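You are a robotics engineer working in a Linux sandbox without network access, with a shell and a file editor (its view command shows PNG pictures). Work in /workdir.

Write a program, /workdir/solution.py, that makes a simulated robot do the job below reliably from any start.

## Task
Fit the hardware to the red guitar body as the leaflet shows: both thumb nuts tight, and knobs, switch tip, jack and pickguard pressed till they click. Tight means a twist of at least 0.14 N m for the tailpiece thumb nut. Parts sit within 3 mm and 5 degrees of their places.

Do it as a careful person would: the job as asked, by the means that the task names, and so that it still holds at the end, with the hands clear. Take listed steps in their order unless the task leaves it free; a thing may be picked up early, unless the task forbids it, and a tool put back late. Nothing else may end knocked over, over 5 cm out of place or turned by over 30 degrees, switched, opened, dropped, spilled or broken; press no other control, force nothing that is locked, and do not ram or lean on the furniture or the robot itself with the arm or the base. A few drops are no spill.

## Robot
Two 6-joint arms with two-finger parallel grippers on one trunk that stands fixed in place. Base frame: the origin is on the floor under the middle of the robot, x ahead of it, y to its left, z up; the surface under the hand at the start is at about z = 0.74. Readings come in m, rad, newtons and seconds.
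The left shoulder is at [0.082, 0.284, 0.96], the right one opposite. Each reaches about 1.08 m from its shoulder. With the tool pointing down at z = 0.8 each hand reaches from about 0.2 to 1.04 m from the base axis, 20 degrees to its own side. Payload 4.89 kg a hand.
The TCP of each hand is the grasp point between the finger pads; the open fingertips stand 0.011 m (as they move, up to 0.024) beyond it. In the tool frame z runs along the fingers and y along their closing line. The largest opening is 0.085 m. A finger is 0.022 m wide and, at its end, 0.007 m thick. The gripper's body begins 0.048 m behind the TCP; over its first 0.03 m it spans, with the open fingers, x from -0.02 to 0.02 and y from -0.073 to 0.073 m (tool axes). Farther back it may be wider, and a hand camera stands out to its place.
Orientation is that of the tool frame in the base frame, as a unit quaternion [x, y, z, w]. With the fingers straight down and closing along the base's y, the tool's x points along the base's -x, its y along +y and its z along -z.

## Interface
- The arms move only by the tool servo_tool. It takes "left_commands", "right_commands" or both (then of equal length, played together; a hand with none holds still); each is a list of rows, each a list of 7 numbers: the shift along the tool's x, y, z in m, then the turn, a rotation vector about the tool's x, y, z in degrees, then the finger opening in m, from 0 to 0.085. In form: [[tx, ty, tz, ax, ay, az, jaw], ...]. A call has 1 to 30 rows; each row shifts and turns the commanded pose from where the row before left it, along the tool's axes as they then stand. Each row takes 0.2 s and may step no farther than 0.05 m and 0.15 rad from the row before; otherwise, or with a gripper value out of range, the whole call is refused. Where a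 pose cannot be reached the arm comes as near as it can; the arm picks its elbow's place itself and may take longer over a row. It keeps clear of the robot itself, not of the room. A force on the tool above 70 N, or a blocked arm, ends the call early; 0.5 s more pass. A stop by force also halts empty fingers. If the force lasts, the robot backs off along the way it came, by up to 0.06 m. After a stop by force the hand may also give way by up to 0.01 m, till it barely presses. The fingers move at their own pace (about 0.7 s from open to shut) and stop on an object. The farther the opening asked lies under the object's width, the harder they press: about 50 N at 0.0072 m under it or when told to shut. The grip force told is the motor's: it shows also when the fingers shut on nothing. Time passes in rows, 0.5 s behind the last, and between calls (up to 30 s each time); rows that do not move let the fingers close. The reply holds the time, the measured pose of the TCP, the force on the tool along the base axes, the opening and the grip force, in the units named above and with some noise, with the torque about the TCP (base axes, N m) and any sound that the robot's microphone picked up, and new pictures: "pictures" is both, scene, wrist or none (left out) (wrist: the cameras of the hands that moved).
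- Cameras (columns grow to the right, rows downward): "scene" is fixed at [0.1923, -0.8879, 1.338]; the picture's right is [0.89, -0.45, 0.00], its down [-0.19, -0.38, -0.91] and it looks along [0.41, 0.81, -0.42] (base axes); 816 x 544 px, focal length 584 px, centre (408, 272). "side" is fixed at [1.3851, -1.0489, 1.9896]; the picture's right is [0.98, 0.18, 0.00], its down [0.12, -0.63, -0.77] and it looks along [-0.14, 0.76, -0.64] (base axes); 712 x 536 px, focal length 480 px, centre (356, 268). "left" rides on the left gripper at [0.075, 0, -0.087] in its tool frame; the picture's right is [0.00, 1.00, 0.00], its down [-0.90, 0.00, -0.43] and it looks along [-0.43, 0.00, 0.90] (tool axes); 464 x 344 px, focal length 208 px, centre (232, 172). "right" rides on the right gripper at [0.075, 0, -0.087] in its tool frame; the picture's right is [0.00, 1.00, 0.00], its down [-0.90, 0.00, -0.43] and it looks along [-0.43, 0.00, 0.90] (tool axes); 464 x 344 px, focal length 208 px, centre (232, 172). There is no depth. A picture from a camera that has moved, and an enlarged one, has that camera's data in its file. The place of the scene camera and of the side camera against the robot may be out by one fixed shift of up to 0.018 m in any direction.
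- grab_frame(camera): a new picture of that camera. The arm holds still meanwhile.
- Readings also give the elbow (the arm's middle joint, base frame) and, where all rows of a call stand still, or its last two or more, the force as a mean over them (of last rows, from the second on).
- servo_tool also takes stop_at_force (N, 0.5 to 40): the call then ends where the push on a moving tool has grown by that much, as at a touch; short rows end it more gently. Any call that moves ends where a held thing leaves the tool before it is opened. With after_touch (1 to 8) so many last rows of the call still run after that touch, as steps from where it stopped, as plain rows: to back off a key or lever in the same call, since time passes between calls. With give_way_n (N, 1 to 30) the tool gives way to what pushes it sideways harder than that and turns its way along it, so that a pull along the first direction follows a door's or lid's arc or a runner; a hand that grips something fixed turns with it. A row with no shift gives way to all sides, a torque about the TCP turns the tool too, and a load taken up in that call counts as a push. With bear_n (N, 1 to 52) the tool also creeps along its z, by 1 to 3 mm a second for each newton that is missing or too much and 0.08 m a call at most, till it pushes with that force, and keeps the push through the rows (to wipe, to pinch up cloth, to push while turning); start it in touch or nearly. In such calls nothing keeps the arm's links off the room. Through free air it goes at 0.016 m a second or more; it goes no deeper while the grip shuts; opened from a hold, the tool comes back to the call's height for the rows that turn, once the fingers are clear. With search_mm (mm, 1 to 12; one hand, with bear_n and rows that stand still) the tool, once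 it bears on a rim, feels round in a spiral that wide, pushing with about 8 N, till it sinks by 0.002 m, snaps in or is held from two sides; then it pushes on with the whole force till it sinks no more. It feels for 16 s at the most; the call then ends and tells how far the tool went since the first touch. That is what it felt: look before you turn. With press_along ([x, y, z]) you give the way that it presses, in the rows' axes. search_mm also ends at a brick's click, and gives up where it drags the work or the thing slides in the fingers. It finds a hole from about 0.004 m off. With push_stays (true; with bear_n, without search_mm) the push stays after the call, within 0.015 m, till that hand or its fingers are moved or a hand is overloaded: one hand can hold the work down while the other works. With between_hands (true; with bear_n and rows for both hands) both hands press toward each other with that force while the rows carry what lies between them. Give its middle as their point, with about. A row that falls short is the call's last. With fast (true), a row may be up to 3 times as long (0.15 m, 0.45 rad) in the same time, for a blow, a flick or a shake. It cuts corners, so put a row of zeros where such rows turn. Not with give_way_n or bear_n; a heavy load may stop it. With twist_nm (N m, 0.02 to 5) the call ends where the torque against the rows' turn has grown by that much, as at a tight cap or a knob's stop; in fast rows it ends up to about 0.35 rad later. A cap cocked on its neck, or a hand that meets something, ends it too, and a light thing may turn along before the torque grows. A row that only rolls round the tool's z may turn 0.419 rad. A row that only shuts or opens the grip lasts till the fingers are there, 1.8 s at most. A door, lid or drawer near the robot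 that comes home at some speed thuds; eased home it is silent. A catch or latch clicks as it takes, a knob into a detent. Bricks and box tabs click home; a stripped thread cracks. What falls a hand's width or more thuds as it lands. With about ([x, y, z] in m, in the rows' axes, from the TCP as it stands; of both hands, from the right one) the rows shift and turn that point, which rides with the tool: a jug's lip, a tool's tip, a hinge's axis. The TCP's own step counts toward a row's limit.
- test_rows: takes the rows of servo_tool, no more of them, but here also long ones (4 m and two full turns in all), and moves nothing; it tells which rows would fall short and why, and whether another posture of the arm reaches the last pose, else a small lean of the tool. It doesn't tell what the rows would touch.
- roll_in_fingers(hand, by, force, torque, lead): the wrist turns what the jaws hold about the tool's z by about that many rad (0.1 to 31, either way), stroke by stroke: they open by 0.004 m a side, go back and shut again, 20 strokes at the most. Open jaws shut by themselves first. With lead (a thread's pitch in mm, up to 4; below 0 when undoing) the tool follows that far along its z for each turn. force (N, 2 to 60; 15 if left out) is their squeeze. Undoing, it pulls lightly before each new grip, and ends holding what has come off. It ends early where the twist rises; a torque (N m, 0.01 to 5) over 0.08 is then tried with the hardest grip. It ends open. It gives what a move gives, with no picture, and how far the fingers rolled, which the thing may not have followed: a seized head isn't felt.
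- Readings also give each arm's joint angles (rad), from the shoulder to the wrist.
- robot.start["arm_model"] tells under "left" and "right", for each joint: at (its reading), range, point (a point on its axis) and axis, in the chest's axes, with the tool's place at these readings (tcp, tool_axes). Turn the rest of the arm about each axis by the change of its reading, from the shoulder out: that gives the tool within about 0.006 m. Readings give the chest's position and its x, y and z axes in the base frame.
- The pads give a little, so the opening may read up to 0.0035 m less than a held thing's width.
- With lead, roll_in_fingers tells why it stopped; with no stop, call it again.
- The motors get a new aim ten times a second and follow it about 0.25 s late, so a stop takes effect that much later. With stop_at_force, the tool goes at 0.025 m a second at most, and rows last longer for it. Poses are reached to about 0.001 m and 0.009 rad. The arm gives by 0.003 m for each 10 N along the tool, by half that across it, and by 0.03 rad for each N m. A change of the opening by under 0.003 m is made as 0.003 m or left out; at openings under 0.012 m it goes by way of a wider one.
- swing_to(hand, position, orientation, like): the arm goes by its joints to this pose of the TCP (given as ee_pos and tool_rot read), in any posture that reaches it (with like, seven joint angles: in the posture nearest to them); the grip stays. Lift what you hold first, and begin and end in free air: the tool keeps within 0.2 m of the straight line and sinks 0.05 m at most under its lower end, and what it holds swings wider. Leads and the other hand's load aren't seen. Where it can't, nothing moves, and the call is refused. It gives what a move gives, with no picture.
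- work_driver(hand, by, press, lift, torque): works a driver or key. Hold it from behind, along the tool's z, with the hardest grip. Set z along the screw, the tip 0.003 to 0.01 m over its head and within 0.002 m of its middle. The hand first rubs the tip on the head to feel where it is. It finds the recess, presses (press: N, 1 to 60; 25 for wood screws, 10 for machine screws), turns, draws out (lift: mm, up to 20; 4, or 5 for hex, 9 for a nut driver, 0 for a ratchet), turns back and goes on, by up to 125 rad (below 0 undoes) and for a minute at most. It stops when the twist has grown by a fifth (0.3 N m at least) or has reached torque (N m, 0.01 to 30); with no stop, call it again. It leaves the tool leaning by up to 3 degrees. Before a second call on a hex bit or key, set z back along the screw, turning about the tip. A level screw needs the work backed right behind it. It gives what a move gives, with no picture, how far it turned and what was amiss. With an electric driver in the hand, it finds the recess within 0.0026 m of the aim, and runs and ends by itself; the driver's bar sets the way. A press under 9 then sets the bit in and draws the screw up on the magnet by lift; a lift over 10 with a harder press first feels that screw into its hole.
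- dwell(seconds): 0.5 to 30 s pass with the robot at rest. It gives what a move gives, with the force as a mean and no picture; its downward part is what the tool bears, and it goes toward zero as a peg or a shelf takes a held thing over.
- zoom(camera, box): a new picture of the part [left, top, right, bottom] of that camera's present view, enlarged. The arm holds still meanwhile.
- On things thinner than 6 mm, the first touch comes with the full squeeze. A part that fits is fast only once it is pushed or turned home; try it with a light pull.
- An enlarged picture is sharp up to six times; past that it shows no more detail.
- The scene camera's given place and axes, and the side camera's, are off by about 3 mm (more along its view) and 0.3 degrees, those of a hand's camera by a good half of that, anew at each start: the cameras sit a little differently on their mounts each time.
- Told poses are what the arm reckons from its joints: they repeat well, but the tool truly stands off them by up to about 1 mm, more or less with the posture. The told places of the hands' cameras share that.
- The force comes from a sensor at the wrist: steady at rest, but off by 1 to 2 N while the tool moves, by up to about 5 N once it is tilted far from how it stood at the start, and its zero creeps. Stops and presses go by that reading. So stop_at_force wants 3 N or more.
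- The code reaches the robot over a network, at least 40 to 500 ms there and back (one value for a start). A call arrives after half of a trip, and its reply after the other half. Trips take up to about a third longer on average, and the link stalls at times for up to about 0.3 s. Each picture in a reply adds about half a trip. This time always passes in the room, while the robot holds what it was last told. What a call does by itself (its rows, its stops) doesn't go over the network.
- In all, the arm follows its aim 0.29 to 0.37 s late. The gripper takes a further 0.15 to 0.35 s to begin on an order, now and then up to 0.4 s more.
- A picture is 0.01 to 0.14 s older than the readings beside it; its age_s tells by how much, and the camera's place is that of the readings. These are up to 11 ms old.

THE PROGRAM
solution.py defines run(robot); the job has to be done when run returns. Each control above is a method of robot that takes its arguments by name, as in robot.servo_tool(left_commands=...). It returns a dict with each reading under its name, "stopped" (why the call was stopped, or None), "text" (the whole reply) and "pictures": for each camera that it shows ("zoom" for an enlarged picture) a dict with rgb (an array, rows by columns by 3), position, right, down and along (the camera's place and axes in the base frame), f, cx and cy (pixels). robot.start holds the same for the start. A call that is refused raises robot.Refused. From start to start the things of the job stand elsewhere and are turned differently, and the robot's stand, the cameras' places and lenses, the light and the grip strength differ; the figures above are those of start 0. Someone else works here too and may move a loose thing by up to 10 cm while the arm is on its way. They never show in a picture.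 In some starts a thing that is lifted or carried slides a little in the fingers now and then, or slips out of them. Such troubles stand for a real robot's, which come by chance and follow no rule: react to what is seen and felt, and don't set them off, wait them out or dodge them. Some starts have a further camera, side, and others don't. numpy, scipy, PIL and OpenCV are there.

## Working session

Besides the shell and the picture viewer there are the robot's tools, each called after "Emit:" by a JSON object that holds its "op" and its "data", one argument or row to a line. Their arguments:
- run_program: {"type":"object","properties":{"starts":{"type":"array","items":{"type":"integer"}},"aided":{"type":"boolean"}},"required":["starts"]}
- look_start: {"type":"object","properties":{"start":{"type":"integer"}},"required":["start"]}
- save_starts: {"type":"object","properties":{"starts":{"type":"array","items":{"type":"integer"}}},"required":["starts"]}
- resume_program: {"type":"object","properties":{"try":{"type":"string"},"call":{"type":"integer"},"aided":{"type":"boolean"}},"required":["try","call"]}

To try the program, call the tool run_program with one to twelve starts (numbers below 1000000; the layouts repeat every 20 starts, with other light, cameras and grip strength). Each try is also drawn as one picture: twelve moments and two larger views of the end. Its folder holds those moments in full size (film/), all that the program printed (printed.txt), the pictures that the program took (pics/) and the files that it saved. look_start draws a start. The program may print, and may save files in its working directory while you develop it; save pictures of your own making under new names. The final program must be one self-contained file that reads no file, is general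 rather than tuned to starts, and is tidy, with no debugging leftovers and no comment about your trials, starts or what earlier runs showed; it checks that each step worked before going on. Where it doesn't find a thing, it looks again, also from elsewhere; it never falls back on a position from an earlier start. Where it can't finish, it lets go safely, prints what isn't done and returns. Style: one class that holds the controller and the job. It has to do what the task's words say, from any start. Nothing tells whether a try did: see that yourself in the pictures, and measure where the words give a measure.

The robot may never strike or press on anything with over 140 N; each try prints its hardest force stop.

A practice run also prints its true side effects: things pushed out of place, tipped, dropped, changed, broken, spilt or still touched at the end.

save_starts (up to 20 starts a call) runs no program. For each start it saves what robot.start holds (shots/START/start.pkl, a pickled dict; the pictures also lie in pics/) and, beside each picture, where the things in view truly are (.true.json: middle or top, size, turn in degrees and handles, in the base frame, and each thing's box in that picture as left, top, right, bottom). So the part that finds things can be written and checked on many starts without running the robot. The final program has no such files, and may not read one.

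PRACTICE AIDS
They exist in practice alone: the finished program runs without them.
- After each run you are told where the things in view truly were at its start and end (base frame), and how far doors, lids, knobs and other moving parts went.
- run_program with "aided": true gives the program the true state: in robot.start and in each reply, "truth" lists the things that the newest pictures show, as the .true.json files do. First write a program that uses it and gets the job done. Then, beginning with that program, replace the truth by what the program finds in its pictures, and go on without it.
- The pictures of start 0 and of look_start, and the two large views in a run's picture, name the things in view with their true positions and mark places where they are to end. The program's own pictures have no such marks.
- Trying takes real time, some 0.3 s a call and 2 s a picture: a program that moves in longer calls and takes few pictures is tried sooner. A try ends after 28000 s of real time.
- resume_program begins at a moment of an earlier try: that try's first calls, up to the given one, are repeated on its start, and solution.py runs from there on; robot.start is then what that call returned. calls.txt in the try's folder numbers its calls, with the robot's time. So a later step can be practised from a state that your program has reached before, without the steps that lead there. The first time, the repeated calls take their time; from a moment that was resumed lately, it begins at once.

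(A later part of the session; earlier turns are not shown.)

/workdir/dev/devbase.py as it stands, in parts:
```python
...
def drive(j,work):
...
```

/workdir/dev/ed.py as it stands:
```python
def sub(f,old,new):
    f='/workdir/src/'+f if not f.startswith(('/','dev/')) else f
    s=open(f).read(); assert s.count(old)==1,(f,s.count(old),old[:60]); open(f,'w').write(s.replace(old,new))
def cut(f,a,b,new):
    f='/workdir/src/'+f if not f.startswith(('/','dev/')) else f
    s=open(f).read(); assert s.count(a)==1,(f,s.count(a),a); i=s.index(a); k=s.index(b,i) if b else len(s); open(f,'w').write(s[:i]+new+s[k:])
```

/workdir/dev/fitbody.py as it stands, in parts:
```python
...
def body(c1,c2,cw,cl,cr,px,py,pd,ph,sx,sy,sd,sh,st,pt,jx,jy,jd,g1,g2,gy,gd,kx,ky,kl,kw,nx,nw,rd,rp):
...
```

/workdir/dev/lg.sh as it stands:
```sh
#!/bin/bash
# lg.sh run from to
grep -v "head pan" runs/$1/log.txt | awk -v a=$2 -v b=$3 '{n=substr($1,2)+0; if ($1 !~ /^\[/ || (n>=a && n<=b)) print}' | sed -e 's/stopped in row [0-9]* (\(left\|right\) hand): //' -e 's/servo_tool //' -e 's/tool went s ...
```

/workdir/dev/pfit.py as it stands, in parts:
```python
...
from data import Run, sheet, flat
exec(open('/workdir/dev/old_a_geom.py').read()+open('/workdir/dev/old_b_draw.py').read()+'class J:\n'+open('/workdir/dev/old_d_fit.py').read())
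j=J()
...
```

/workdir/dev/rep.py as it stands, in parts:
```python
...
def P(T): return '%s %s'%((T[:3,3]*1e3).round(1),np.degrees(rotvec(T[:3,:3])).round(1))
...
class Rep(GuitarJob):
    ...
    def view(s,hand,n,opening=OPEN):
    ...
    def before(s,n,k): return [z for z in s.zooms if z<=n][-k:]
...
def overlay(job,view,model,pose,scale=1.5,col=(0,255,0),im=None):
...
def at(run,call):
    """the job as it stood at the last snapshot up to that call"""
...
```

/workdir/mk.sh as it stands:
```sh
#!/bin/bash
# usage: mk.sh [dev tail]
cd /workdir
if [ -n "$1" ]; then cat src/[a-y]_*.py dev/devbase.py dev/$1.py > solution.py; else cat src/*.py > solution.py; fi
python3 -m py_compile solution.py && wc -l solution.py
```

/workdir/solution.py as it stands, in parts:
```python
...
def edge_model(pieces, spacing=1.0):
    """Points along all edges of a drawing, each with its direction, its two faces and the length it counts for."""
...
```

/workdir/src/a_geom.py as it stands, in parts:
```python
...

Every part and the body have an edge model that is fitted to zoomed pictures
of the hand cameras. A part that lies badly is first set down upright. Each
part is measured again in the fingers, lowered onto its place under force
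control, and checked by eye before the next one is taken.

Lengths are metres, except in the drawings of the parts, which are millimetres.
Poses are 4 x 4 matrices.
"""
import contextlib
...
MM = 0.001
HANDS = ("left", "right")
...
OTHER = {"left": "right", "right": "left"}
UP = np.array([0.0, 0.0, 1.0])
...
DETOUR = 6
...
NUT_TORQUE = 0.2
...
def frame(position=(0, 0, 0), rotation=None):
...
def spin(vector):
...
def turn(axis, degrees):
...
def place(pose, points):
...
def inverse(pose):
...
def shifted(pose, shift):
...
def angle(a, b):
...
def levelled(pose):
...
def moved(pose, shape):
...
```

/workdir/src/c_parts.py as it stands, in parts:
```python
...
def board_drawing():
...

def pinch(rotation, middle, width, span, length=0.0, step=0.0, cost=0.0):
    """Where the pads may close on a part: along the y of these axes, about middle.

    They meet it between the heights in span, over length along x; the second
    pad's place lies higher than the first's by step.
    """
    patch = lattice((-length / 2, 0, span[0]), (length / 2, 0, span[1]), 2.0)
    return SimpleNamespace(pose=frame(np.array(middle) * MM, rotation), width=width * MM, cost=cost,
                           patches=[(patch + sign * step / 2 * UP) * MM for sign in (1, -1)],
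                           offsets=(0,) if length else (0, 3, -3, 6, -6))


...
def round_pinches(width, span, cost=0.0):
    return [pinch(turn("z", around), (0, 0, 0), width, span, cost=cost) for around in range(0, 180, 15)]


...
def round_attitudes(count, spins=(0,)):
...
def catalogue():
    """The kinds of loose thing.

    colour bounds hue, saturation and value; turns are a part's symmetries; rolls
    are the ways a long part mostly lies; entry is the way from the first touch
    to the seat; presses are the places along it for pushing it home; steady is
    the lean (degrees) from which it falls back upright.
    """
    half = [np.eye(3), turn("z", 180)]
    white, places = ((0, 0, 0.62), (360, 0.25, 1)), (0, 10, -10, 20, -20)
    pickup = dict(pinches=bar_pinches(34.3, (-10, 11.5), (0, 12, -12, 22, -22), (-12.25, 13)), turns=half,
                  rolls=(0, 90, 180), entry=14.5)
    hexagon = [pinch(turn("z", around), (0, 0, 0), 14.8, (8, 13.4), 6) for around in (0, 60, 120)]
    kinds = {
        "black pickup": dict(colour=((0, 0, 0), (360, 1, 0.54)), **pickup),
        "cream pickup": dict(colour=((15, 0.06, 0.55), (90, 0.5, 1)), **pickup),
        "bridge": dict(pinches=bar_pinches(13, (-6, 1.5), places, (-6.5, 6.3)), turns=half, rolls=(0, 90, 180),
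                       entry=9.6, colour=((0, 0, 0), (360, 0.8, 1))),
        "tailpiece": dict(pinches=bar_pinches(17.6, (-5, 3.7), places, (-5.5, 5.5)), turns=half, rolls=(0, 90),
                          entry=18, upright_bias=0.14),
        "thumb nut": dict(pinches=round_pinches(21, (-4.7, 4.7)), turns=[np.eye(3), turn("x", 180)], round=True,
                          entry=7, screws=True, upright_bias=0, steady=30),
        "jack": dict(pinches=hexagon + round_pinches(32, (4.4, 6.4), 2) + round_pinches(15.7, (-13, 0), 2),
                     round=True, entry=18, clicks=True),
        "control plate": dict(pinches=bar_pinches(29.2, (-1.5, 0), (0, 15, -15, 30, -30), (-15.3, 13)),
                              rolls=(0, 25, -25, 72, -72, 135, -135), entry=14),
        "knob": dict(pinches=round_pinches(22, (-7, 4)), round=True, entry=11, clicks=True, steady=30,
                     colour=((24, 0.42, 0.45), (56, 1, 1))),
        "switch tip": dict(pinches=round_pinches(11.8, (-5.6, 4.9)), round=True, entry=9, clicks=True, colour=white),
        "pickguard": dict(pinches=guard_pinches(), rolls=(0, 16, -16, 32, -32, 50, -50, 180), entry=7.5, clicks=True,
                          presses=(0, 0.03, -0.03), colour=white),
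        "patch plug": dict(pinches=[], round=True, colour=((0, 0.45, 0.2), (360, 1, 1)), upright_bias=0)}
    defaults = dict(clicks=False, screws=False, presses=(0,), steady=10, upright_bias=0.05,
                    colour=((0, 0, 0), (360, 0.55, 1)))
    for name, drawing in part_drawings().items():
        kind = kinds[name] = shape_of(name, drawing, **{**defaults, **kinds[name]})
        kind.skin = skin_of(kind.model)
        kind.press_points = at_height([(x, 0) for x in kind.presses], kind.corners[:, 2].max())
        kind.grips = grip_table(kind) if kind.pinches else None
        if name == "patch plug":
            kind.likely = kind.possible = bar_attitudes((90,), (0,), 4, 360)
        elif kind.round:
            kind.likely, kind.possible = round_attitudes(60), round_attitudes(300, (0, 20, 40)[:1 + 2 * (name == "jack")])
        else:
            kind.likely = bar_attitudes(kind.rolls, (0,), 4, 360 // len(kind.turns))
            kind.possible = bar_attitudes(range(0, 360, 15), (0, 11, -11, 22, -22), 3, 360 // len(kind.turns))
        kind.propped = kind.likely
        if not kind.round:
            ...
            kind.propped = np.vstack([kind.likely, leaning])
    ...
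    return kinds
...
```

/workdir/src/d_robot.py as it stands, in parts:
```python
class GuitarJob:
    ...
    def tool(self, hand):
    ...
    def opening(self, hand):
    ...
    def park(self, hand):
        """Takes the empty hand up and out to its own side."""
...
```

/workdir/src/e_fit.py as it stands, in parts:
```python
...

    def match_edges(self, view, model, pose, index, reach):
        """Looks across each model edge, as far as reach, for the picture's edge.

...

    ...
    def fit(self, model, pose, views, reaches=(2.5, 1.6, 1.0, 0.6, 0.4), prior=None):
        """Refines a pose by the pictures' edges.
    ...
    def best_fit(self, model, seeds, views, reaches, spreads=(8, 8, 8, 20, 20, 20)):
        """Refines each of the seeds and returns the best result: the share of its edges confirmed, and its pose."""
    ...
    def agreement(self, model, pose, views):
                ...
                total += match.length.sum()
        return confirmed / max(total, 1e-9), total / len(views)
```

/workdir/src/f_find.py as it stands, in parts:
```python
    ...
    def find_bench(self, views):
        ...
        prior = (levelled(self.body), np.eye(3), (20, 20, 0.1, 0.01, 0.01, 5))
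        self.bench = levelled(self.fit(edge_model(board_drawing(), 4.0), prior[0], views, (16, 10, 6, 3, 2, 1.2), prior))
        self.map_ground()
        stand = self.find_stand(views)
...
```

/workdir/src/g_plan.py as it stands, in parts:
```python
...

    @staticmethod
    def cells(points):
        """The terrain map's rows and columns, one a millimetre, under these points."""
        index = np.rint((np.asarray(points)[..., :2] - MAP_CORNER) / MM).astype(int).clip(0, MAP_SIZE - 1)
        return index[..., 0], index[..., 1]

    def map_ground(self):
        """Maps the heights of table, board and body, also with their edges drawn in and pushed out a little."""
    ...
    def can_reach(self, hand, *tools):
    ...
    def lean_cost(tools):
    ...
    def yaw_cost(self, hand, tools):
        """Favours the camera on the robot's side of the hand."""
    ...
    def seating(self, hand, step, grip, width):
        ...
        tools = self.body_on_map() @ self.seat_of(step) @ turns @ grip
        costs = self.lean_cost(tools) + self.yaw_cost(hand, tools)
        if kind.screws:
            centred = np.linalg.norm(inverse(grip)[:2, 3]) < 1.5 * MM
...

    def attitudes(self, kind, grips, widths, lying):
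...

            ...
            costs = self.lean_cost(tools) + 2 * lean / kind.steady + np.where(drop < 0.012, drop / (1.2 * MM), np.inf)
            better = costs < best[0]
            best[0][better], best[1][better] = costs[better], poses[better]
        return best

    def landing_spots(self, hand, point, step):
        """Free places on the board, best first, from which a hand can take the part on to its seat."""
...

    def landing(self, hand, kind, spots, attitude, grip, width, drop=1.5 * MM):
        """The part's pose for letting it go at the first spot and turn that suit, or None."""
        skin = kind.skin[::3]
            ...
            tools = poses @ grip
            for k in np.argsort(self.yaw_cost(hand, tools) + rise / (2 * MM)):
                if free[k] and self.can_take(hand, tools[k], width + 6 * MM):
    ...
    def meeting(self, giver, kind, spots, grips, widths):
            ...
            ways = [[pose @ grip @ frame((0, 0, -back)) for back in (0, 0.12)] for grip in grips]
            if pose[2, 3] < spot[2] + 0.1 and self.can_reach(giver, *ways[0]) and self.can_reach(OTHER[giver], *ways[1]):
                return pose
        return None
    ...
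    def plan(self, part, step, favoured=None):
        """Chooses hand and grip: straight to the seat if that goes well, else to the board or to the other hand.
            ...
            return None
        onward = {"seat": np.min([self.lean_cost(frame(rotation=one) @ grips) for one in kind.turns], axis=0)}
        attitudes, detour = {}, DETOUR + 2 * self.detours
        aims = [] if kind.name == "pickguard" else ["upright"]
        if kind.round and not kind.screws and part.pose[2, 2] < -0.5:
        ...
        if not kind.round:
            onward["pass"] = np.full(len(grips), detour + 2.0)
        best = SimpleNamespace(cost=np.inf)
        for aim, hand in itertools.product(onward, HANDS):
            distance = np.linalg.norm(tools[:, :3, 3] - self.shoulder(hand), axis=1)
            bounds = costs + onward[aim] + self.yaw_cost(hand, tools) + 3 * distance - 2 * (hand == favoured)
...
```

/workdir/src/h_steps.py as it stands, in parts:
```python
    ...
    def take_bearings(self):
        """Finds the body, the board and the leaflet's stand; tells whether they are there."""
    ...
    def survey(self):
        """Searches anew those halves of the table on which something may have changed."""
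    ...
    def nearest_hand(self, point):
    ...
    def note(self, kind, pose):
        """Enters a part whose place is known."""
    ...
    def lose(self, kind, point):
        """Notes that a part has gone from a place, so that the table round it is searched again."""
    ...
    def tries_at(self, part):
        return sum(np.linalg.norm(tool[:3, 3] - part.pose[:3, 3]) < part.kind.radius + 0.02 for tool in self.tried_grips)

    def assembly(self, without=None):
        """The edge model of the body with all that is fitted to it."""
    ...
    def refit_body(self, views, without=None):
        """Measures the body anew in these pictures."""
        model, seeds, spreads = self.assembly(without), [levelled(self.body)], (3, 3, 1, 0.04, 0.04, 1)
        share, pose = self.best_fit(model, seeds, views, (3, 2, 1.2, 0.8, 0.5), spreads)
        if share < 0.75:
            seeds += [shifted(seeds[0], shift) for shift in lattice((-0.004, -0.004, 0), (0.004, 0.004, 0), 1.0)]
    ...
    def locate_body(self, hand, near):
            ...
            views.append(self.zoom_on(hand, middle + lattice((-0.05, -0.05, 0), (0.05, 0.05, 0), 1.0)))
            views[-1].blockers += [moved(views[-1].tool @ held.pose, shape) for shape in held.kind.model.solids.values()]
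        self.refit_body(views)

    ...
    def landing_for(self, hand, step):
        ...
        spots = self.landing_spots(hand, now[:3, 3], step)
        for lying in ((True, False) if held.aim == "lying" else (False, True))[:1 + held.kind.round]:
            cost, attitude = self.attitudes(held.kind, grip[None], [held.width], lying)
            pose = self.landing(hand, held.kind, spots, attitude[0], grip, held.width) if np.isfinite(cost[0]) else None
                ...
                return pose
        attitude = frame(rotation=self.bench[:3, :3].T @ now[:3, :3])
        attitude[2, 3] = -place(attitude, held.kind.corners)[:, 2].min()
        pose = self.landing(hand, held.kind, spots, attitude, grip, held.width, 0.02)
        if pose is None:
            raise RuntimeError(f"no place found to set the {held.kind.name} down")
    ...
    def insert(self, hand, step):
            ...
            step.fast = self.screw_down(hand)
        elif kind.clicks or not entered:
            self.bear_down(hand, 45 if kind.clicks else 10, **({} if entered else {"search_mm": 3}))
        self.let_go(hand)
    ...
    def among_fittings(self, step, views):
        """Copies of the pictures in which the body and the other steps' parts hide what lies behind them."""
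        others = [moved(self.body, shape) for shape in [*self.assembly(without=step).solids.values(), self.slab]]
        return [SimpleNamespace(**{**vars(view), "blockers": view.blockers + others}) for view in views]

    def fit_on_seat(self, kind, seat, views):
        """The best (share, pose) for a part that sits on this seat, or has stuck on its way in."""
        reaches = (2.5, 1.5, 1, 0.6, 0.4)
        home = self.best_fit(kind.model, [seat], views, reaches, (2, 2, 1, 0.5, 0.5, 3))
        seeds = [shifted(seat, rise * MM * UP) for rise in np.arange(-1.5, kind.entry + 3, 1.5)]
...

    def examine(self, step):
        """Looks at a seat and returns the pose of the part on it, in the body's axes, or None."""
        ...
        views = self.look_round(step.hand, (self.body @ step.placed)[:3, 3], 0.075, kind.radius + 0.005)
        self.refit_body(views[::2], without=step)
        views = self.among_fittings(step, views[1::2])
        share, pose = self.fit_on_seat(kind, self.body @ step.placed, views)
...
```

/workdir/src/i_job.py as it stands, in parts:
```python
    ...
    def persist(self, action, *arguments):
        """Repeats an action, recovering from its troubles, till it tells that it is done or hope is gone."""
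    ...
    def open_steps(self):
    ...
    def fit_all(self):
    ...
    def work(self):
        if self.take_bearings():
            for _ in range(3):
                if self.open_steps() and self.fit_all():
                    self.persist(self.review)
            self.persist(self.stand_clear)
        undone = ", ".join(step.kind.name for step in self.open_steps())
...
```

View /workdir/view/a.png

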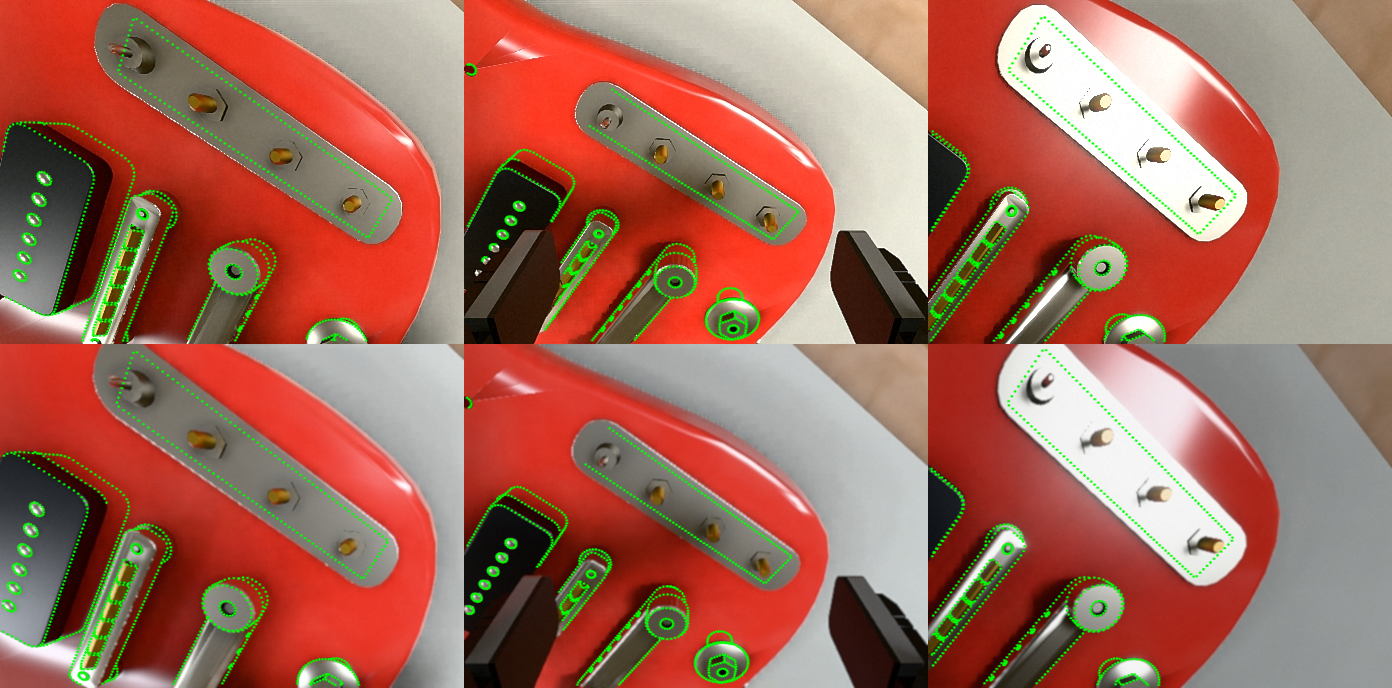

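```bash
cd /workdir && cat > /tmp/e1.py <<'E'
exec(open('/workdir/dev/ed.py').read())
# --- end-to-end pinches
sub('c_parts.py','''def pinch(rotation, middle, width, span, length=0.0, step=0.0, cost=0.0):''','''def pinch(rotation, middle, width, span, length=0.0, step=0.0, cost=0.0, offsets=(0,)):''')
sub('c_parts.py','''    pad's place lies higher than the first's by step.
''','''    pad's place lies higher than the first's by step. The pads' middle may lie
    off the part's by any of the offsets.
''')
sub('c_parts.py','''                           patches=[(patch + sign * step / 2 * UP) * MM for sign in (1, -1)],
                           offsets=(0,) if length else (0, 3, -3, 6, -6))''','''                           patches=[(patch + sign * step / 2 * UP) * MM for sign in (1, -1)], offsets=offsets)''')
sub('c_parts.py','''    return [pinch(turn("z", around), (0, 0, 0), width, span, cost=cost) for around in range(0, 180, 15)]
''','''    return [pinch(turn("z", around), (0, 0, 0), width, span, cost=cost, offsets=(0, 3, -3, 6, -6))
            for around in range(0, 180, 15)]


def end_pinch(height, radius):
    """Across the two ends of a round part that lies on its side."""
    return [pinch(turn("x", 90), (0, 0, 0), height, (-radius, radius), 2 * radius, offsets=(0, 3, -3, 6, -6, 9, -9))]
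''')
sub('c_parts.py','''        "thumb nut": dict(pinches=round_pinches(21, (-4.7, 4.7)), turns=[np.eye(3), turn("x", 180)], round=True,
                          entry=7, screws=True, upright_bias=0, steady=30),''','''        "thumb nut": dict(pinches=round_pinches(21, (-4.7, 4.7)) + end_pinch(11, 6), round=True, entry=7, screws=True,
                          turns=[np.eye(3), turn("x", 180)], upright_bias=0, steady=30),''')
sub('c_parts.py','''        "knob": dict(pinches=round_pinches(22, (-7, 4)), round=True, entry=11, clicks=True, steady=30,
                     colour=((24, 0.42, 0.45), (56, 1, 1))),
        "switch tip": dict(pinches=round_pinches(11.8, (-5.6, 4.9)), round=True, entry=9, clicks=True, colour=white),''','''        "knob": dict(pinches=round_pinches(22, (-7, 4)) + end_pinch(16, 5.5), round=True, entry=11, clicks=True,
                     steady=30, colour=((24, 0.42, 0.45), (56, 1, 1))),
        "switch tip": dict(pinches=round_pinches(11.8, (-5.6, 4.9)) + end_pinch(15.7, 2), round=True, entry=9,
                           clicks=True, cocks=5, colour=white),''')
sub('c_parts.py','''    defaults = dict(clicks=False, screws=False, presses=(0,), steady=10, upright_bias=0.05,''','''    defaults = dict(clicks=False, screws=False, presses=(0,), steady=10, cocks=1, upright_bias=0.05,''')
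sub('c_parts.py','''    the lean (degrees) from which it falls back upright.
''','''    the lean (degrees) from which it falls back upright; cocks weighs the risk
    of seating it with a leaning hand.
''')
# --- planning
sub('g_plan.py','''        costs = self.lean_cost(tools) + self.yaw_cost(hand, tools)
        if kind.screws:''','''        costs = kind.cocks * self.lean_cost(tools) + self.yaw_cost(hand, tools)
        if kind.screws:''')
sub('g_plan.py','''            better = costs < best[0]
''','''            better = (costs < best[0]) & (np.abs(grips[:, 2, 1]) < 0.5)
''')
sub('g_plan.py','''    def landing_spots(self''','''    def as_it_lies(self, kind, pose):
        """The attitude of a part in this pose, over a floor at z = 0."""
        rotation = self.bench[:3, :3].T @ pose[:3, :3]
        return frame(-(kind.corners @ rotation[2]).min() * UP, rotation)

    def landing_spots(self''')
sub('g_plan.py','''        """The part's pose for letting it go at the first spot and turn that suit, or None."""''','''        """The part's pose for letting it go at the first spot that suits, its top toward the robot, or None."""''')
sub('g_plan.py','''            for k in np.argsort(self.yaw_cost(hand, tools) + rise / (2 * MM)):''','''            for k in np.argsort(self.yaw_cost(hand, tools) + rise / (2 * MM) + 1.5 * poses[:, 0, 2]):''')
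sub('g_plan.py','''        onward = {"seat": np.min([self.lean_cost(frame(rotation=one) @ grips) for one in kind.turns], axis=0)}
        attitudes, detour = {}, DETOUR + 2 * self.detours
''','''        leans = np.min([self.lean_cost(frame(rotation=one) @ grips) for one in kind.turns], axis=0)
        onward, attitudes, detour = {"seat": kind.cocks * leans}, {}, DETOUR + 2 * self.detours
''')
sub('g_plan.py','''            onward["pass"] = np.full(len(grips), detour + 2.0)
''','''            onward["pass"] = np.full(len(grips), detour + 2.0)
        onward["aside"] = np.full(len(grips), detour + 4.0 * DETOUR)
        attitudes["aside"] = [self.as_it_lies(kind, part.pose)] * len(grips)
''')
sub('h_steps.py','''        for lying in ((True, False) if held.aim == "lying" else (False, True))[:1 + held.kind.round]:
''','''        for lying in {"aside": (), "lying": (True, False)}.get(held.aim, (False, True))[:1 + held.kind.round]:
''')
sub('h_steps.py','''        attitude = frame(rotation=self.bench[:3, :3].T @ now[:3, :3])
        attitude[2, 3] = -place(attitude, held.kind.corners)[:, 2].min()
        pose = self.landing(hand, held.kind, spots, attitude, grip, held.width, 0.02)
''','''        attitude = self.as_it_lies(held.kind, now)
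        pose = self.landing(hand, held.kind, spots, attitude, grip, held.width)
        if pose is None:
            pose = self.landing(hand, held.kind, spots, attitude, grip, held.width, 0.02)
''')
# --- seating
sub('h_steps.py','''        elif kind.clicks or not entered:
''','''        elif not step.fast and (kind.clicks or not entered):
''')
# --- blockers
sub('e_fit.py','''    def match_edges(self''','''    @staticmethod
    def covered(views, pose, shapes):
        """Copies of the pictures in which these shapes, at this pose, hide what lies behind them."""
        blockers = [moved(pose, shape) for shape in shapes]
        return [SimpleNamespace(**{**vars(view), "blockers": view.blockers + blockers}) for view in views]

    def match_edges(self''')
sub('h_steps.py','''        """Copies of the pictures in which the body and the other steps' parts hide what lies behind them."""
        others = [moved(self.body, shape) for shape in [*self.assembly(without=step).solids.values(), self.slab]]
        return [SimpleNamespace(**{**vars(view), "blockers": view.blockers + others}) for view in views]
''','''        return self.covered(views, self.body, [*self.assembly(without=step).solids.values(), self.slab])
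''')
sub('h_steps.py','''        share, pose = self.best_fit(model, seeds, views, (3, 2, 1.2, 0.8, 0.5), spreads)
''','''        views = self.covered(views, self.body, [self.slab])
        share, pose = self.best_fit(model, seeds, views, (3, 2, 1.2, 0.8, 0.5), spreads)
''')
sub('h_steps.py','''            views[-1].blockers += [moved(views[-1].tool @ held.pose, shape) for shape in held.kind.model.solids.values()]
        self.refit_body(views)''','''        self.refit_body(self.covered(views, self.tool(hand) @ held.pose, held.kind.model.solids.values()))''')
sub('h_steps.py','''        self.refit_body(views[::2], without=step)
''','''        self.refit_body(self.covered(views[::2], self.body @ step.placed, kind.model.solids.values()), without=step)
''')
cut('h_steps.py','''        home = self.best_fit(kind.model, [seat]''','''    def examine(''','''        best = self.best_fit(kind.model, [seat], views, reaches, (2, 2, 1, 0.5, 0.5, 3))
        stuck = [shifted(seat, rise * MM * UP) for rise in np.arange(-1.5, kind.entry + 3, 1.5)]
        cocked = [shifted(seat @ frame(rotation=spin(turn("z", around)[:, 0] * np.radians(lean))), rise * MM * UP)
                  @ frame(rotation=np.eye(3))
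                  for around, lean, rise in itertools.product(range(0, 360, 45), (12, 30), (3, kind.entry - 2))]
        for seeds, spreads, enough in ((stuck, (3, 3, 3, 3, 3, 3), 1), (cocked, (5, 5, 5, 10, 10, 10), 0.5)):
            if best[0] < enough:
                share, pose = self.best_fit(kind.model, seeds, views, reaches, spreads)
                best = (share, pose) if share > best[0] + 0.03 else best
        return best

''')
sub('h_steps.py','''
                  @ frame(rotation=np.eye(3))
''','''
''')
E
python3 /tmp/e1.py && cat > /tmp/t10.py <<'E'
exec(open('/workdir/dev/rep.py').read())
for run,call in (('018_start164',620),('018_start172',625),('018_start163',860),('018_start167',604),('018_start166',618),('018_start171',676),('018_start177',822),('018_start169',663)):
    j=at(run,call); step=j.steps[11]; j.detours=0
    part=[p for p in j.loose if p.kind.name=='switch tip'][0]; kind=part.kind; print(run,P(part.pose),part.pose[:3,2].round(2).tolist())
    t=time.time(); p=j.plan(part,step,j.nearest_hand(part.pose[:3,3]))
    if p is None: print('   NONE'); continue
    T=part.pose@p.approach
    print('  ',p.aim,p.hand,'cost %.1f lean %.0f grip lean %.0f width %.1f spread %.1f'%(p.cost,angle(T[:3,2],-UP),angle(p.grip[:3,2],-UP),p.width*1e3,p.spread*1e3),'in hand',P(inverse(p.grip)),'t %.1f'%(time.time()-t))
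j=at('018_start169',705); step=j.steps[11]
views=[j.view(step.hand,n) for n in j.before(709,6)]
j.look_round=lambda *a:views
t=time.time(); pose=j.examine(step); print(pose is not None and j.offsets(step,pose),time.time()-t)
vs=j.among_fittings(step,views[1::2]); sh,pose=j.fit_on_seat(step.kind,j.body@step.placed,vs); print(sh,P(pose))
cv2.imwrite('/workdir/view/a.png',np.hstack([overlay(j,v,step.kind.model,pose,1.0) for v in vs])[...,::-1])
E
OMP_NUM_THREADS=1 python3 /tmp/t10.py
```

```text
018_start164 [ 882.  -399.4  745.4] [-90.1  -6.1  -1.9] [-0.05, 1.0, -0.0]
   aside right cost 35.6 lean 5 grip lean 90 width 15.7 spread 24.0 in hand [ 9.   0.  20.4] [  -0.  -127.3 -127.3] t 0.2
018_start172 [ 770.9 -425.3  746.5] [-7.6 89.5 -8.5] [1.0, -0.01, 0.0]
   aside right cost 33.1 lean 5 grip lean 90 width 15.7 spread 30.0 in hand [ 3.  -0.  20.8] [-61.5 -80.2 -80.2] t 0.3
018_start163 [ 939.4 -271.   746.2] [-8.9 89.2  2.8] [0.99, 0.13, 0.01]
   aside right cost 33.7 lean 4 grip lean 90 width 11.8 spread 26.0 in hand [ 3.   0.  19.4] [ -0. -90.  -0.] t 0.3
018_start167 [ 686.6 -248.8  756.4] [-47.2 -72.4   1.1] [-0.84, 0.54, 0.06]
   upright right cost 16.9 lean 42 grip lean 45 width 11.8 spread 26.0 in hand [ 3.  -0.  24.7] [ 35.2 131.2  14.6] t 0.3
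018_start166 [ 712.6 -295.7  755.1] [ 42.4 -79.1  -1. ] [-0.89, -0.46, 0.0]
   upright right cost 17.3 lean 45 grip lean 45 width 11.8 spread 26.0 in hand [ 3.  -0.  24.7] [-35.2 131.2 -14.6] t 0.3
018_start171 [ 727.4 -299.8  755.4] [ -1.7 -89.5  -2.8] [-1.0, 0.05, 0.01]
   upright right cost 19.3 lean 30 grip lean 60 width 11.8 spread 26.0 in hand [ 0.   0.  24.3] [  0. 120.   0.] t 0.2
018_start177 [ 610.6 -283.3  754.9] [-58.5 -55.    8.8] [-0.74, 0.65, 0.17]
   seat right cost 13.2 lean 51 grip lean 30 width 11.8 spread 26.0 in hand [-3.   0.  22.6] [139.3 -80.4 -37.3] t 0.2
018_start169 [588.9 -99.1 746.2] [ -6.4 -90.7   1.5] [-1.0, 0.05, -0.02]
   seat right cost 17.1 lean 61 grip lean 30 width 11.8 spread 26.0 in hand [-6.  -0.  24.6] [173.9   0.  -46.6] t 0.2
False 3.349156379699707
0.35679641049098015 [698.7  67.8 809.5] [ -2.4   2.5 -30.2]
```

View /workdir/view/a.png

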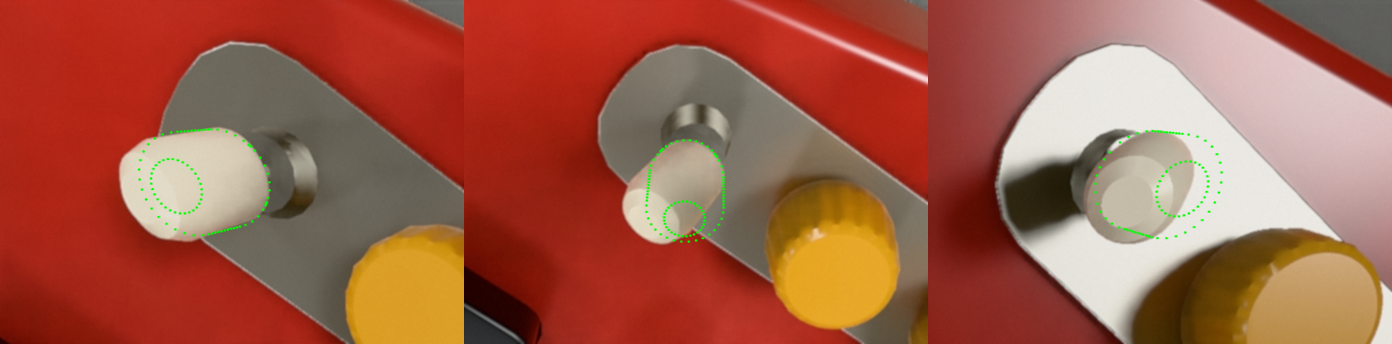

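```bash
cd /workdir && cat > /tmp/e2.py <<'E'
exec(open('/workdir/dev/ed.py').read())
cut('h_steps.py','''        cocked = [shifted(seat @ frame''','''        for seeds, spreads, enough''','''        foot = frame(kind.corners[:, 2].min() * UP)
        cocked = [shifted(seat @ foot @ frame(rotation=spin(turn("z", around)[:, 0] * lean)) @ inverse(foot), rise * UP)
                  for around, lean, rise in itertools.product(range(0, 360, 45), (0.2, 0.5), (3 * MM, kind.entry * MM))]
''')
E
python3 /tmp/e2.py; cat > /tmp/t11.py <<'E'
exec(open('/workdir/dev/rep.py').read())
j=at('018_start169',705); step=j.steps[11]
views=[j.view(step.hand,n) for n in j.before(709,6)]
j.look_round=lambda *a:views
t=time.time(); pose=j.examine(step); print(pose is not None and j.offsets(step,pose),time.time()-t)
vs=j.among_fittings(step,views[1::2]); sh,pose=j.fit_on_seat(step.kind,j.body@step.placed,vs); print(sh,P(pose))
cv2.imwrite('/workdir/view/a.png',np.hstack([overlay(j,v,step.kind.model,pose,1.0) for v in vs])[...,::-1])
j.lose(step.kind,pose[:3,3]); j.note(step.kind,pose); part=j.sightings[-1]
p=j.plan(part,step,'right'); T=part.pose@p.approach
print('  ',p.aim,p.hand,'cost %.1f lean %.0f grip lean %.0f width %.1f spread %.1f'%(p.cost,angle(T[:3,2],-UP),angle(p.grip[:3,2],-UP),p.width*1e3,p.spread*1e3),'in hand',P(inverse(p.grip)),'t %.1f'%(time.time()-t))
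E
OMP_NUM_THREADS=1 python3 /tmp/t11.py
```

```text
(np.float64(0.004563545903645926), np.float64(0.005695447465099642), np.float64(30.315159325856488)) 3.523085355758667
0.6625034672171858 [700.4  66.3 808.9] [  7.8  29.5 -32.1]
   seat right cost 3.3 lean 30 grip lean 0 width 11.8 spread 26.0 in hand [-0.   0.  16.8] [ 109.6 -142.8   -0. ] t 6.9
```

```bash
cd /workdir && dev/lg.sh 018_start163 60 240 240 | head -120
```

```text
[66 46s] SURVEY ['left', 'right'] 91s black pickup [822. 363. 760.] t1 0.72/0.54; pickguard [ 607. -356.  754.] t34 0.77/0.55; control plate [ 936. -295.  762.] t8 0.75/0.47; switch tip [ 950. -357.  745.] t87 0.80/0.53; cream pickup [1013.
[73 88s] inspect black pickup [822.  363.1 760.6] tilt 0.3 share 0.78 rating 0.52 | truth d [-0.   0.1 -0.4] tilt 0
[73 88s] plan seat left cost 2.0 lean 0 grip lean 0 width 34.3 spread 48.0 in hand [-0.   0.  25.3] [  -0. -180.   -0.] t 0
[76 93s]   last look 0.81
[85 110s]   held 0.84  [ 0.8 -0.   0.1] [-0.1  0.   0. ] w 34.0
[86 112s]   > the held thing left the tool
[86 112s] TROUBLE the left hand was stopped: the held thing left the tool; the commanded pose is now the measured one
[115 124s] SURVEY ['left'] 25s black pickup [821. 363. 760.] t1 0.75/0.57; tailpiece [626. 160. 754.] t4 0.72/0.51; bridge [694. 259. 756.] t0 0.67/0.41; cream pickup [1013.  285.  752.] t0 0.71/0.32; thumb nut [640. 343. 756.] t0 0.57/0.37
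[121 156s] inspect black pickup [820.9 362.7 760.6] tilt 0.4 share 0.77 rating 0.52 | truth d [-0.1  0.7 -0.4] tilt 0
[121 156s] plan seat left cost 2.3 lean 0 grip lean 0 width 34.3 spread 48.0 in hand [ 0.   0.  25.3] [-180.   -0.   -0.] t 0
[124 164s]   last look 0.78
[136 184s]   held 0.81  [ 0.1 -0.   0.3] [ 0.5 -0.1 -0.4] w 34.0
[143 196s]   body 0.92 [-0.4 -0.2  0.7] [-0.  -0.1 -0. ]
[144 196s]   held 0.83  [ 0.1 -0.1  0.2] [-0.6  0.   0. ] w 34.0
[148 203s]     over [ 0.5  0.1 17.4] F [ 0.6  0.8 -1. ] w 34.0
[149 208s]     felt [-0.1 -0.3  0.4] F [ 0.2 -0.3  0.6] w 34.0
[150 209s]     let go F [ 0.2 -0.3  0.6] w 34.0 sprang [0.  0.  0.1]
[160 218s]   body 0.66 [ 0.4 -0.5  0.3] [-0.1  0.1  0. ]
[160 218s] EXAM black pickup ok share 0.85 aside 0.1 above -0.1 lean 0.3  | truth d [-0.4 -0.2 -0.2] tilt 0
[166 227s] inspect cream pickup [1013.1  284.4  752.2] tilt 1.0 share 0.71 rating 0.46 | truth d [0.1 0.4 0.2] tilt 0
[166 227s] plan NONE
[166 227s] PUSH left lean 30 [1067.4  286.   772.6] [-40.   0.   0.]
[184 263s] inspect cream pickup [977.6 284.4 752.2] NONE  | truth d [-61.4 -46.6   0.2] tilt 0
[184 263s] TROUBLE the cream pickup is not where it was expected
[212 277s] SURVEY ['left'] 43s tailpiece [625. 160. 754.] t4 0.76/0.55; bridge [694. 259. 756.] t0 0.66/0.40; thumb nut [640. 343. 755.] t0 0.64/0.44; thumb nut [595. 388. 750.] t90 0.59/0.11; cream pickup [575. 268. 757.] t92 0.49/0.05 | p
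[218 313s] inspect cream pickup [574.7 268.3 756.6] NONE  | truth d [-464.3  -62.7    4.6] tilt 0
[218 313s] TROUBLE the cream pickup is not where it was expected
[225 327s] inspect cream pickup [573.8 -29.4 756.5] NONE  | truth d [-465.2 -360.4    4.5] tilt 0
[225 327s] TROUBLE the cream pickup is not where it was expected
[225 327s] TROUBLE no cream pickup is in sight
```

```bash
cd /workdir && dev/lg.sh 018_start163 225 330 260 | head -50; echo ......; dev/lg.sh 018_start163 590 640 220
```

```text
[225 327s] inspect cream pickup [573.8 -29.4 756.5] NONE  | truth d [-465.2 -360.4    4.5] tilt 0
[225 327s] TROUBLE the cream pickup is not where it was expected
[225 327s] TROUBLE no cream pickup is in sight
[283 357s] SURVEY ['left', 'right'] 74s control plate [ 935. -295.  763.] t8 0.76/0.53; jack [ 613. -143.  763.] t0 0.75/0.58; pickguard [ 607. -356.  754.] t34 0.72/0.50; switch tip [ 950. -357.  747.] t78 0.80/0.45; knob [ 774. -422.  752.] t25 0.69/0.46; ta
[290 399s] inspect cream pickup [1039.1  330.9  751.8] tilt 0.9 share 0.71 rating 0.46 | truth d [ 0.1 -0.1 -0.2] tilt 0
[290 399s] plan seat left cost 5.0 lean 16 grip lean 15 width 34.3 spread 48.0 in hand [-21.3   0.   33.7] [  -0. -165.   -0.] t 0
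[293 404s]   last look 0.84
[305 425s]   held 0.77  [ 0.6  0.  -0.2] [ 0.   0.2 -0.5] w 34.0
[312 436s]   body 0.74 [-0.7  0.6 -0.5] [ 0.1 -0.1 -0.1]
[313 436s]   held 0.74  [-0. -0.  0.] [-0.3 -0.1  0. ] w 34.0
[317 443s]     over [-0.1 -0.9 17.7] F [ 1.  -0.1 -1.4] w 34.0
[318 445s]     felt [-0.5 -0.4 13.9] F [-1.4 -0.2 -1.4] w 34.0
[319 449s]     felt [-0.7 -0.8  1.6] F [ 0.3 -0.6 -0.1] w 34.0
[320 451s]     let go F [ 0.3 -0.6 -0.1] w 34.0 sprang [0.  0.1 0. ]
[330 460s]   body 0.61 [ 0.5 -0.6  0.4] [-0.   0.1  0.1]
[330 460s] EXAM cream pickup ok share 0.66 aside 0.3 above 0.2 lean 1.7  | truth d [-0.3 -0.2 -0.1] tilt 0
......
[590 1175s]     over [ 0.2  0.2 21.4] F [-0.3  0.  -0.9] w 16.0
[591 1181s]     felt [0.2 0.3 1.2] F [-0.6 -0.2  0.5] w 16.0
[592 1183s]   > heard: snap
[597 1191s]     pressed [-0.2  1.  -0.9] F [0.5 1.7 3. ] w 16.0
[598 1192s]     let go F [0.5 1.7 3. ] w 16.0 sprang [-0.8 -0.3 -0.2]
[608 1201s]   body 0.67 [-0.1 -0.2 -0.5] [-0.  -0.  -0.1]
[608 1201s] EXAM jack ok share 0.85 aside 0.2 above 0.4 lean 0.1 fast | truth d [ 0.4 -0.1  0. ] tilt 0
[614 1210s] inspect control plate [ 936.  -294.5  763.8] tilt 7.9 share 0.72 rating 0.45 | truth d [ 0.  -0.5  0.8] tilt 8
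[614 1210s] plan seat right cost 5.9 lean 8 grip lean 0 width 29.2 spread 43.0 in hand [-15.   -0.   18.7] [-180.   -0.   -0.] t 1
[614 1210s] TROUBLE the right hand cannot reach its goal
[620 1219s] inspect control plate [ 935.9 -294.6  764.2] tilt 7.9 share 0.71 rating 0.44 | truth d [-0.1 -0.6  1.2] tilt 8
[620 1219s] plan seat right cost 6.4 lean 8 grip lean 0 width 29.2 spread 43.0 in hand [-30.   -0.   18.7] [-180.   -0.   -0.] t 0
[623 1224s]   last look 0.76
[635 1245s]   held 0.74 SLID [-1.1 -0.3  0.3] [-0.4 -1.3  0.5] w 28.8
```

```bash
cd /workdir && dev/lg.sh 018_start177 670 730 220; echo .....; dev/lg.sh 018_start169 420 500 220; echo ....; grep -E "REVIEW" runs/018_start166/log.txt | cut -c1-150
```

```text
[674 1450s] inspect knob [ 857.4 -351.4  757.5] tilt 0.3 share 0.68 rating 0.41 | truth d [-0.6 -0.4  0.5] tilt 0
[674 1450s] plan seat right cost 1.9 lean 0 grip lean 0 width 22.0 spread 36.0 in hand [ 0.   0.  18.7] [  -0. -180.   -0.] t 1
[677 1454s]   last look 0.77
[689 1477s]   held 0.82  [-0.3 -0.  -0.1] [ 0.2 -0.  -0. ] w 22.0
[690 1479s]   > the held thing left the tool
[690 1479s] TROUBLE the right hand was stopped: the held thing left the tool; the commanded pose is now the measured one
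[719 1496s] SURVEY ['right'] 14s switch tip [ 611. -283.  755.] t80 0.78/0.54; pickguard [ 706. -350.  759.] t6 0.75/0.38; knob [ 709. -473.  753.] t30 0.69/0.29; knob [ 848. -331.  757.] t0 0.59/0.33 | plugs 7 | missing
[725 1519s] inspect knob [ 709.4 -473.   752.5] tilt 32.4 share 0.79 rating 0.36 | truth d [-0.6  0.   0.5] tilt 32
[725 1519s] plan seat right cost 2.9 lean 19 grip lean 15 width 22.0 spread 36.0 in hand [-0.   0.  18.5] [-42.8 159.8  -5.6] t 1
[728 1524s]   last look 0.81
.....
[424 1007s]   held 0.68  [-0.7  0.   0.3] [-0.6 -0.2  0.1] w 28.8
[431 1018s]   body 0.75 [1.1 0.6 0.4] [ 0.1 -0.  -0. ]
[432 1018s]   held 0.72  [ 0.  -0.1  0. ] [ 0.2  0.3 -0.1] w 28.8
[436 1027s]     over [ 0.3  0.2 17.4] F [-0.8 -1.2 -1.2] w 28.8
[437 1029s]     felt [ 0.6 -0.6 14.4] F [ 0.1 -0.5  0. ] w 28.8
[438 1032s]     felt [ 0.5 -0.5 14.1] F [-0.3 -0.6 -0.2] w 28.8
[439 1036s]   > the right : [-0.0007, -0.0005, -0.0057] | it sank and bears again, or is held from two sides
[439 1036s]     searched [-0.4 -0.8  8.2] F [-0.8 -0.9  0.4] w 28.8
[440 1037s]     let go F [-0.8 -0.9  0.4] w 28.8 sprang [0. 0. 0.]
[450 1048s]   body 0.52 [-0.9 -0.4  0.1] [ 0.  -0.   0.1]
[450 1048s] EXAM control plate ok share 0.75 aside 2.4 above 7.9 lean 6.7  | truth d [ 0.9 -0.7  1.5] tilt 7
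[450 1048s] TROUBLE the control plate does not sit right
[457 1065s] inspect control plate [695.7 117.7 796.7] tilt 7.1 share 0.82 rating 0.26 | truth d [-0.3  0.7  0.7] tilt 7
[457 1065s] plan seat left cost 5.1 lean 7 grip lean 0 width 29.2 spread 43.0 in hand [ 0.   0.  18.7] [  -0. -180.   -0.] t 0
[460 1072s]   last look 0.82
[472 1094s]   held 0.78  [-0.8  0.1  0.2] [ 0.   0.1 -0. ] w 28.8
[479 1103s]   body 0.79 [-2.4 -1.4 -1.7] [-0.  -0.   0.1]
[480 1103s]   held 0.78  [-0.  0.  0.] [ 0.1 -0.1 -0. ] w 28.8
[484 1111s]     over [-0.1  0.2 17.4] F [-0.1 -0.4 -2.1] w 28.8
[485 1114s]     felt [ 0.3 -0.8 13.4] F [ 0.  -0.8 -0.2] w 28.8
[486 1118s]     felt [ 0.2 -1.   3.7] F [-0.3 -3.4 -0.2] w 28.8
[487 1120s]     let go F [-0.3 -3.4 -0.2] w 28.8 sprang [-1.   1.1 -0.1]
[497 1130s]   body 0.47 [0.7 0.4 0.5] [ 0.  0. -0.]
[497 1130s] EXAM control plate ok share 0.79 aside 0.4 above 0.5 lean 0.3  | truth d [0.1 0.3 0.9] tilt 0
....
[773 1751s] REVIEW black pickup 0.68 [ 0.4 -0.   1.4] 
[773 1751s] REVIEW cream pickup 0.59 [0.2 1.  1.8] 
[773 1751s] REVIEW pickguard 0.79 [0.2 0.7 0.3] 
[780 1770s] REVIEW bridge 0.64 [0.2 1.2 0.1] 
[780 1770s] REVIEW tailpiece 0.54 [0.3 1.4 9. ] REOPENED
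[780 1770s] REVIEW thumb nut 0.70 [0.3 0.  0.4] 
[780 1770s] REVIEW thumb nut 0.61 [ 0.2 -0.   0.1] 
[780 1770s] REVIEW jack 0.73 [0.2 1.2 0.3] 
[780 1770s] REVIEW control plate 0.77 [0.2 1.6 0.6] 
[780 1770s] REVIEW knob 0.52 [ 0.8 -2.6  0.8] 
[780 1770s] REVIEW knob 0.51 [ 0.9 -0.3  0.3] 
[780 1770s] REVIEW knob 0.61 [0.5 0.5 0.4] 
[780 1770s] REVIEW switch tip 0.52 [0.5 0.6 0.1] 
[796 1804s] REVIEW black pickup 0.68 [ 0.4 -0.2  1.4] 
[796 1804s] REVIEW cream pickup 0.60 [0.1 1.  1.7] 
[796 1804s] REVIEW pickguard 0.81 [0.2 0.8 0.3] 
[803 1823s] REVIEW bridge 0.66 [0.3 1.1 0.1] 
[803 1823s] REVIEW tailpiece 0.50 [0.6 0.4 0.6] 
[803 1823s] REVIEW thumb nut 0.69 [0.3 0.2 0.4] 
[803 1823s] REVIEW thumb nut 0.62 [0.2 0.2 0.2] 
[803 1823s] REVIEW jack 0.73 [0.2 1.4 0.3] 
[803 1823s] REVIEW control plate 0.82 [0.2 1.8 3.6] 
[803 1823s] REVIEW knob 0.51 [ 0.8 -2.8  0.6] 
[803 1823s] REVIEW knob 0.55 [0.9 0.5 2. ] 
[803 1823s] REVIEW knob 0.64 [0.6 0.3 0.4] 
[803 1823s] REVIEW switch tip 0.54 [0.6 0.4 0.1] 
```

```bash
cd /workdir && cat > /tmp/e3.py <<'E'
exec(open('/workdir/dev/ed.py').read())
sub('c_parts.py','cocks=5','cocks=8')
cut('a_geom.py','Every part and the body have','Lengths are metres','''Every part and the body have an edge model that is fitted to zoomed pictures
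of the hand cameras. A part that lies badly is first pushed clear, set down
upright on the board or given to the other hand. Each part is measured again
in the fingers, lowered onto its place under force control, screwed down or
pressed till it clicks, and checked by eye before the next one is taken. At the
end the whole guitar is looked over once more.

''')
sub('c_parts.py','''            kind.likely, kind.possible = round_attitudes(60), round_attitudes(300, (0, 20, 40)[:1 + 2 * (name == "jack")])
''','''            kind.likely = round_attitudes(60)
            kind.possible = round_attitudes(300, (0, 20, 40) if name == "jack" else (0,))
''')
sub('f_find.py','''        self.bench = levelled(self.fit(edge_model(board_drawing(), 4.0), prior[0], views, (16, 10, 6, 3, 2, 1.2), prior))
''','''        board = edge_model(board_drawing(), 4.0)
        self.bench = levelled(self.fit(board, prior[0], views, (16, 10, 6, 3, 2, 1.2), prior))
''')
sub('g_plan.py','''            if pose[2, 3] < spot[2] + 0.1 and self.can_reach(giver, *ways[0]) and self.can_reach(OTHER[giver], *ways[1]):
''','''            if (pose[2, 3] < spot[2] + 0.1 and self.can_reach(giver, *ways[0])
                    and self.can_reach(OTHER[giver], *ways[1])):
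''')
sub('h_steps.py','''        return sum(np.linalg.norm(tool[:3, 3] - part.pose[:3, 3]) < part.kind.radius + 0.02 for tool in self.tried_grips)
''','''        gaps = [np.linalg.norm(tool[:3, 3] - part.pose[:3, 3]) for tool in self.tried_grips]
        return sum(gap < part.kind.radius + 0.02 for gap in gaps)
''')
sub('i_job.py','''            for _ in range(3):
                if self.open_steps() and self.fit_all():
                    self.persist(self.review)
''','''            for reviews_left in (2, 1, 0):
                if self.open_steps() and self.fit_all() and reviews_left:
                    self.persist(self.review)
''')
sub('e_fit.py','''        return confirmed / max(total, 1e-9), total / len(views)

''','''        return confirmed / max(total, 1e-9), total / len(views)
''')
E
python3 /tmp/e3.py; ./mk.sh; awk 'length>120{print FILENAME": "FNR": "length}' solution.py; python3 -m pyflakes solution.py 2>&1 | head; python3 - <<'E'
import re
s=open('/workdir/solution.py').read()
for n in set(re.findall(r'^\s*def (\w+)',s,re.M))|set(re.findall(r'\b([A-Z][A-Z_]{2,})\b',s)):
    if len(re.findall(r'\b'+n+r'\b',s))<2: print('unused',n)
E
OMP_NUM_THREADS=1 python3 /tmp/t10.py 2>&1 | head -16
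```

```text
2285 solution.py
python3.13: No module named pyflakes
unused __init__
unused INTER_LINEAR
unused TCP
unused BORDER_REPLICATE
unused MULTILINE
018_start164 [ 882.  -399.4  745.4] [-90.1  -6.1  -1.9] [-0.05, 1.0, -0.0]
   aside right cost 35.6 lean 5 grip lean 90 width 15.7 spread 24.0 in hand [ 9.   0.  20.4] [  -0.  -127.3 -127.3] t 0.2
018_start172 [ 770.9 -425.3  746.5] [-7.6 89.5 -8.5] [1.0, -0.01, 0.0]
   aside right cost 33.1 lean 5 grip lean 90 width 15.7 spread 30.0 in hand [ 3.  -0.  20.8] [-61.5 -80.2 -80.2] t 0.3
018_start163 [ 939.4 -271.   746.2] [-8.9 89.2  2.8] [0.99, 0.13, 0.01]
   aside right cost 33.7 lean 4 grip lean 90 width 11.8 spread 26.0 in hand [ 3.   0.  19.4] [ -0. -90.  -0.] t 0.3
018_start167 [ 686.6 -248.8  756.4] [-47.2 -72.4   1.1] [-0.84, 0.54, 0.06]
   upright right cost 16.9 lean 42 grip lean 45 width 11.8 spread 26.0 in hand [ 3.  -0.  24.7] [ 35.2 131.2  14.6] t 0.3
018_start166 [ 712.6 -295.7  755.1] [ 42.4 -79.1  -1. ] [-0.89, -0.46, 0.0]
   upright right cost 17.3 lean 45 grip lean 45 width 11.8 spread 26.0 in hand [ 3.  -0.  24.7] [-35.2 131.2 -14.6] t 0.3
018_start171 [ 727.4 -299.8  755.4] [ -1.7 -89.5  -2.8] [-1.0, 0.05, 0.01]
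   upright right cost 19.3 lean 30 grip lean 60 width 11.8 spread 26.0 in hand [ 0.   0.  24.3] [  0. 120.   0.] t 0.3
018_start177 [ 610.6 -283.3  754.9] [-58.5 -55.    8.8] [-0.74, 0.65, 0.17]
   upright right cost 14.0 lean 51 grip lean 30 width 11.8 spread 26.0 in hand [ 3.   0.  23.6] [ 76.4 132.3  20.5] t 0.3
018_start169 [588.9 -99.1 746.2] [ -6.4 -90.7   1.5] [-1.0, 0.05, -0.02]
   upright right cost 18.1 lean 61 grip lean 30 width 11.8 spread 26.0 in hand [-6.  -0.  24.6] [173.9   0.  -46.6] t 0.3
```

```bash
cd /workdir && cat > dev/x4.py <<'E'
# plate and tip only; where the tip lies on the board also the nuts, left loose at first
class Loose(Dev):
    skip=0
    def screw_down(s,h):
        if s.skip:
            s.skip=0; s.call("roll_in_fingers", hand=h, by=3, force=15, torque=NUT_TORQUE, lead=1.0); s.jaw[h]=s.opening(h); return False
        return super().screw_down(h)
def run(robot):
    j=Loose(robot)
    def work():
        j.take_bearings(); j.survey()
        tip=[p for p in j.loose if p.kind.name=='switch tip']
        nuts=tip and tip[0].pose[2,3]>0.751
        for k in ([3,4] if nuts else [])+[7,11]:
            j.skip=k==4
            j.persist(j.advance,j.steps[k])
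        for h in HANDS: j.park(h)
    drive(j,work)
E
./mk.sh x4
```

```text
2435 solution.py
```

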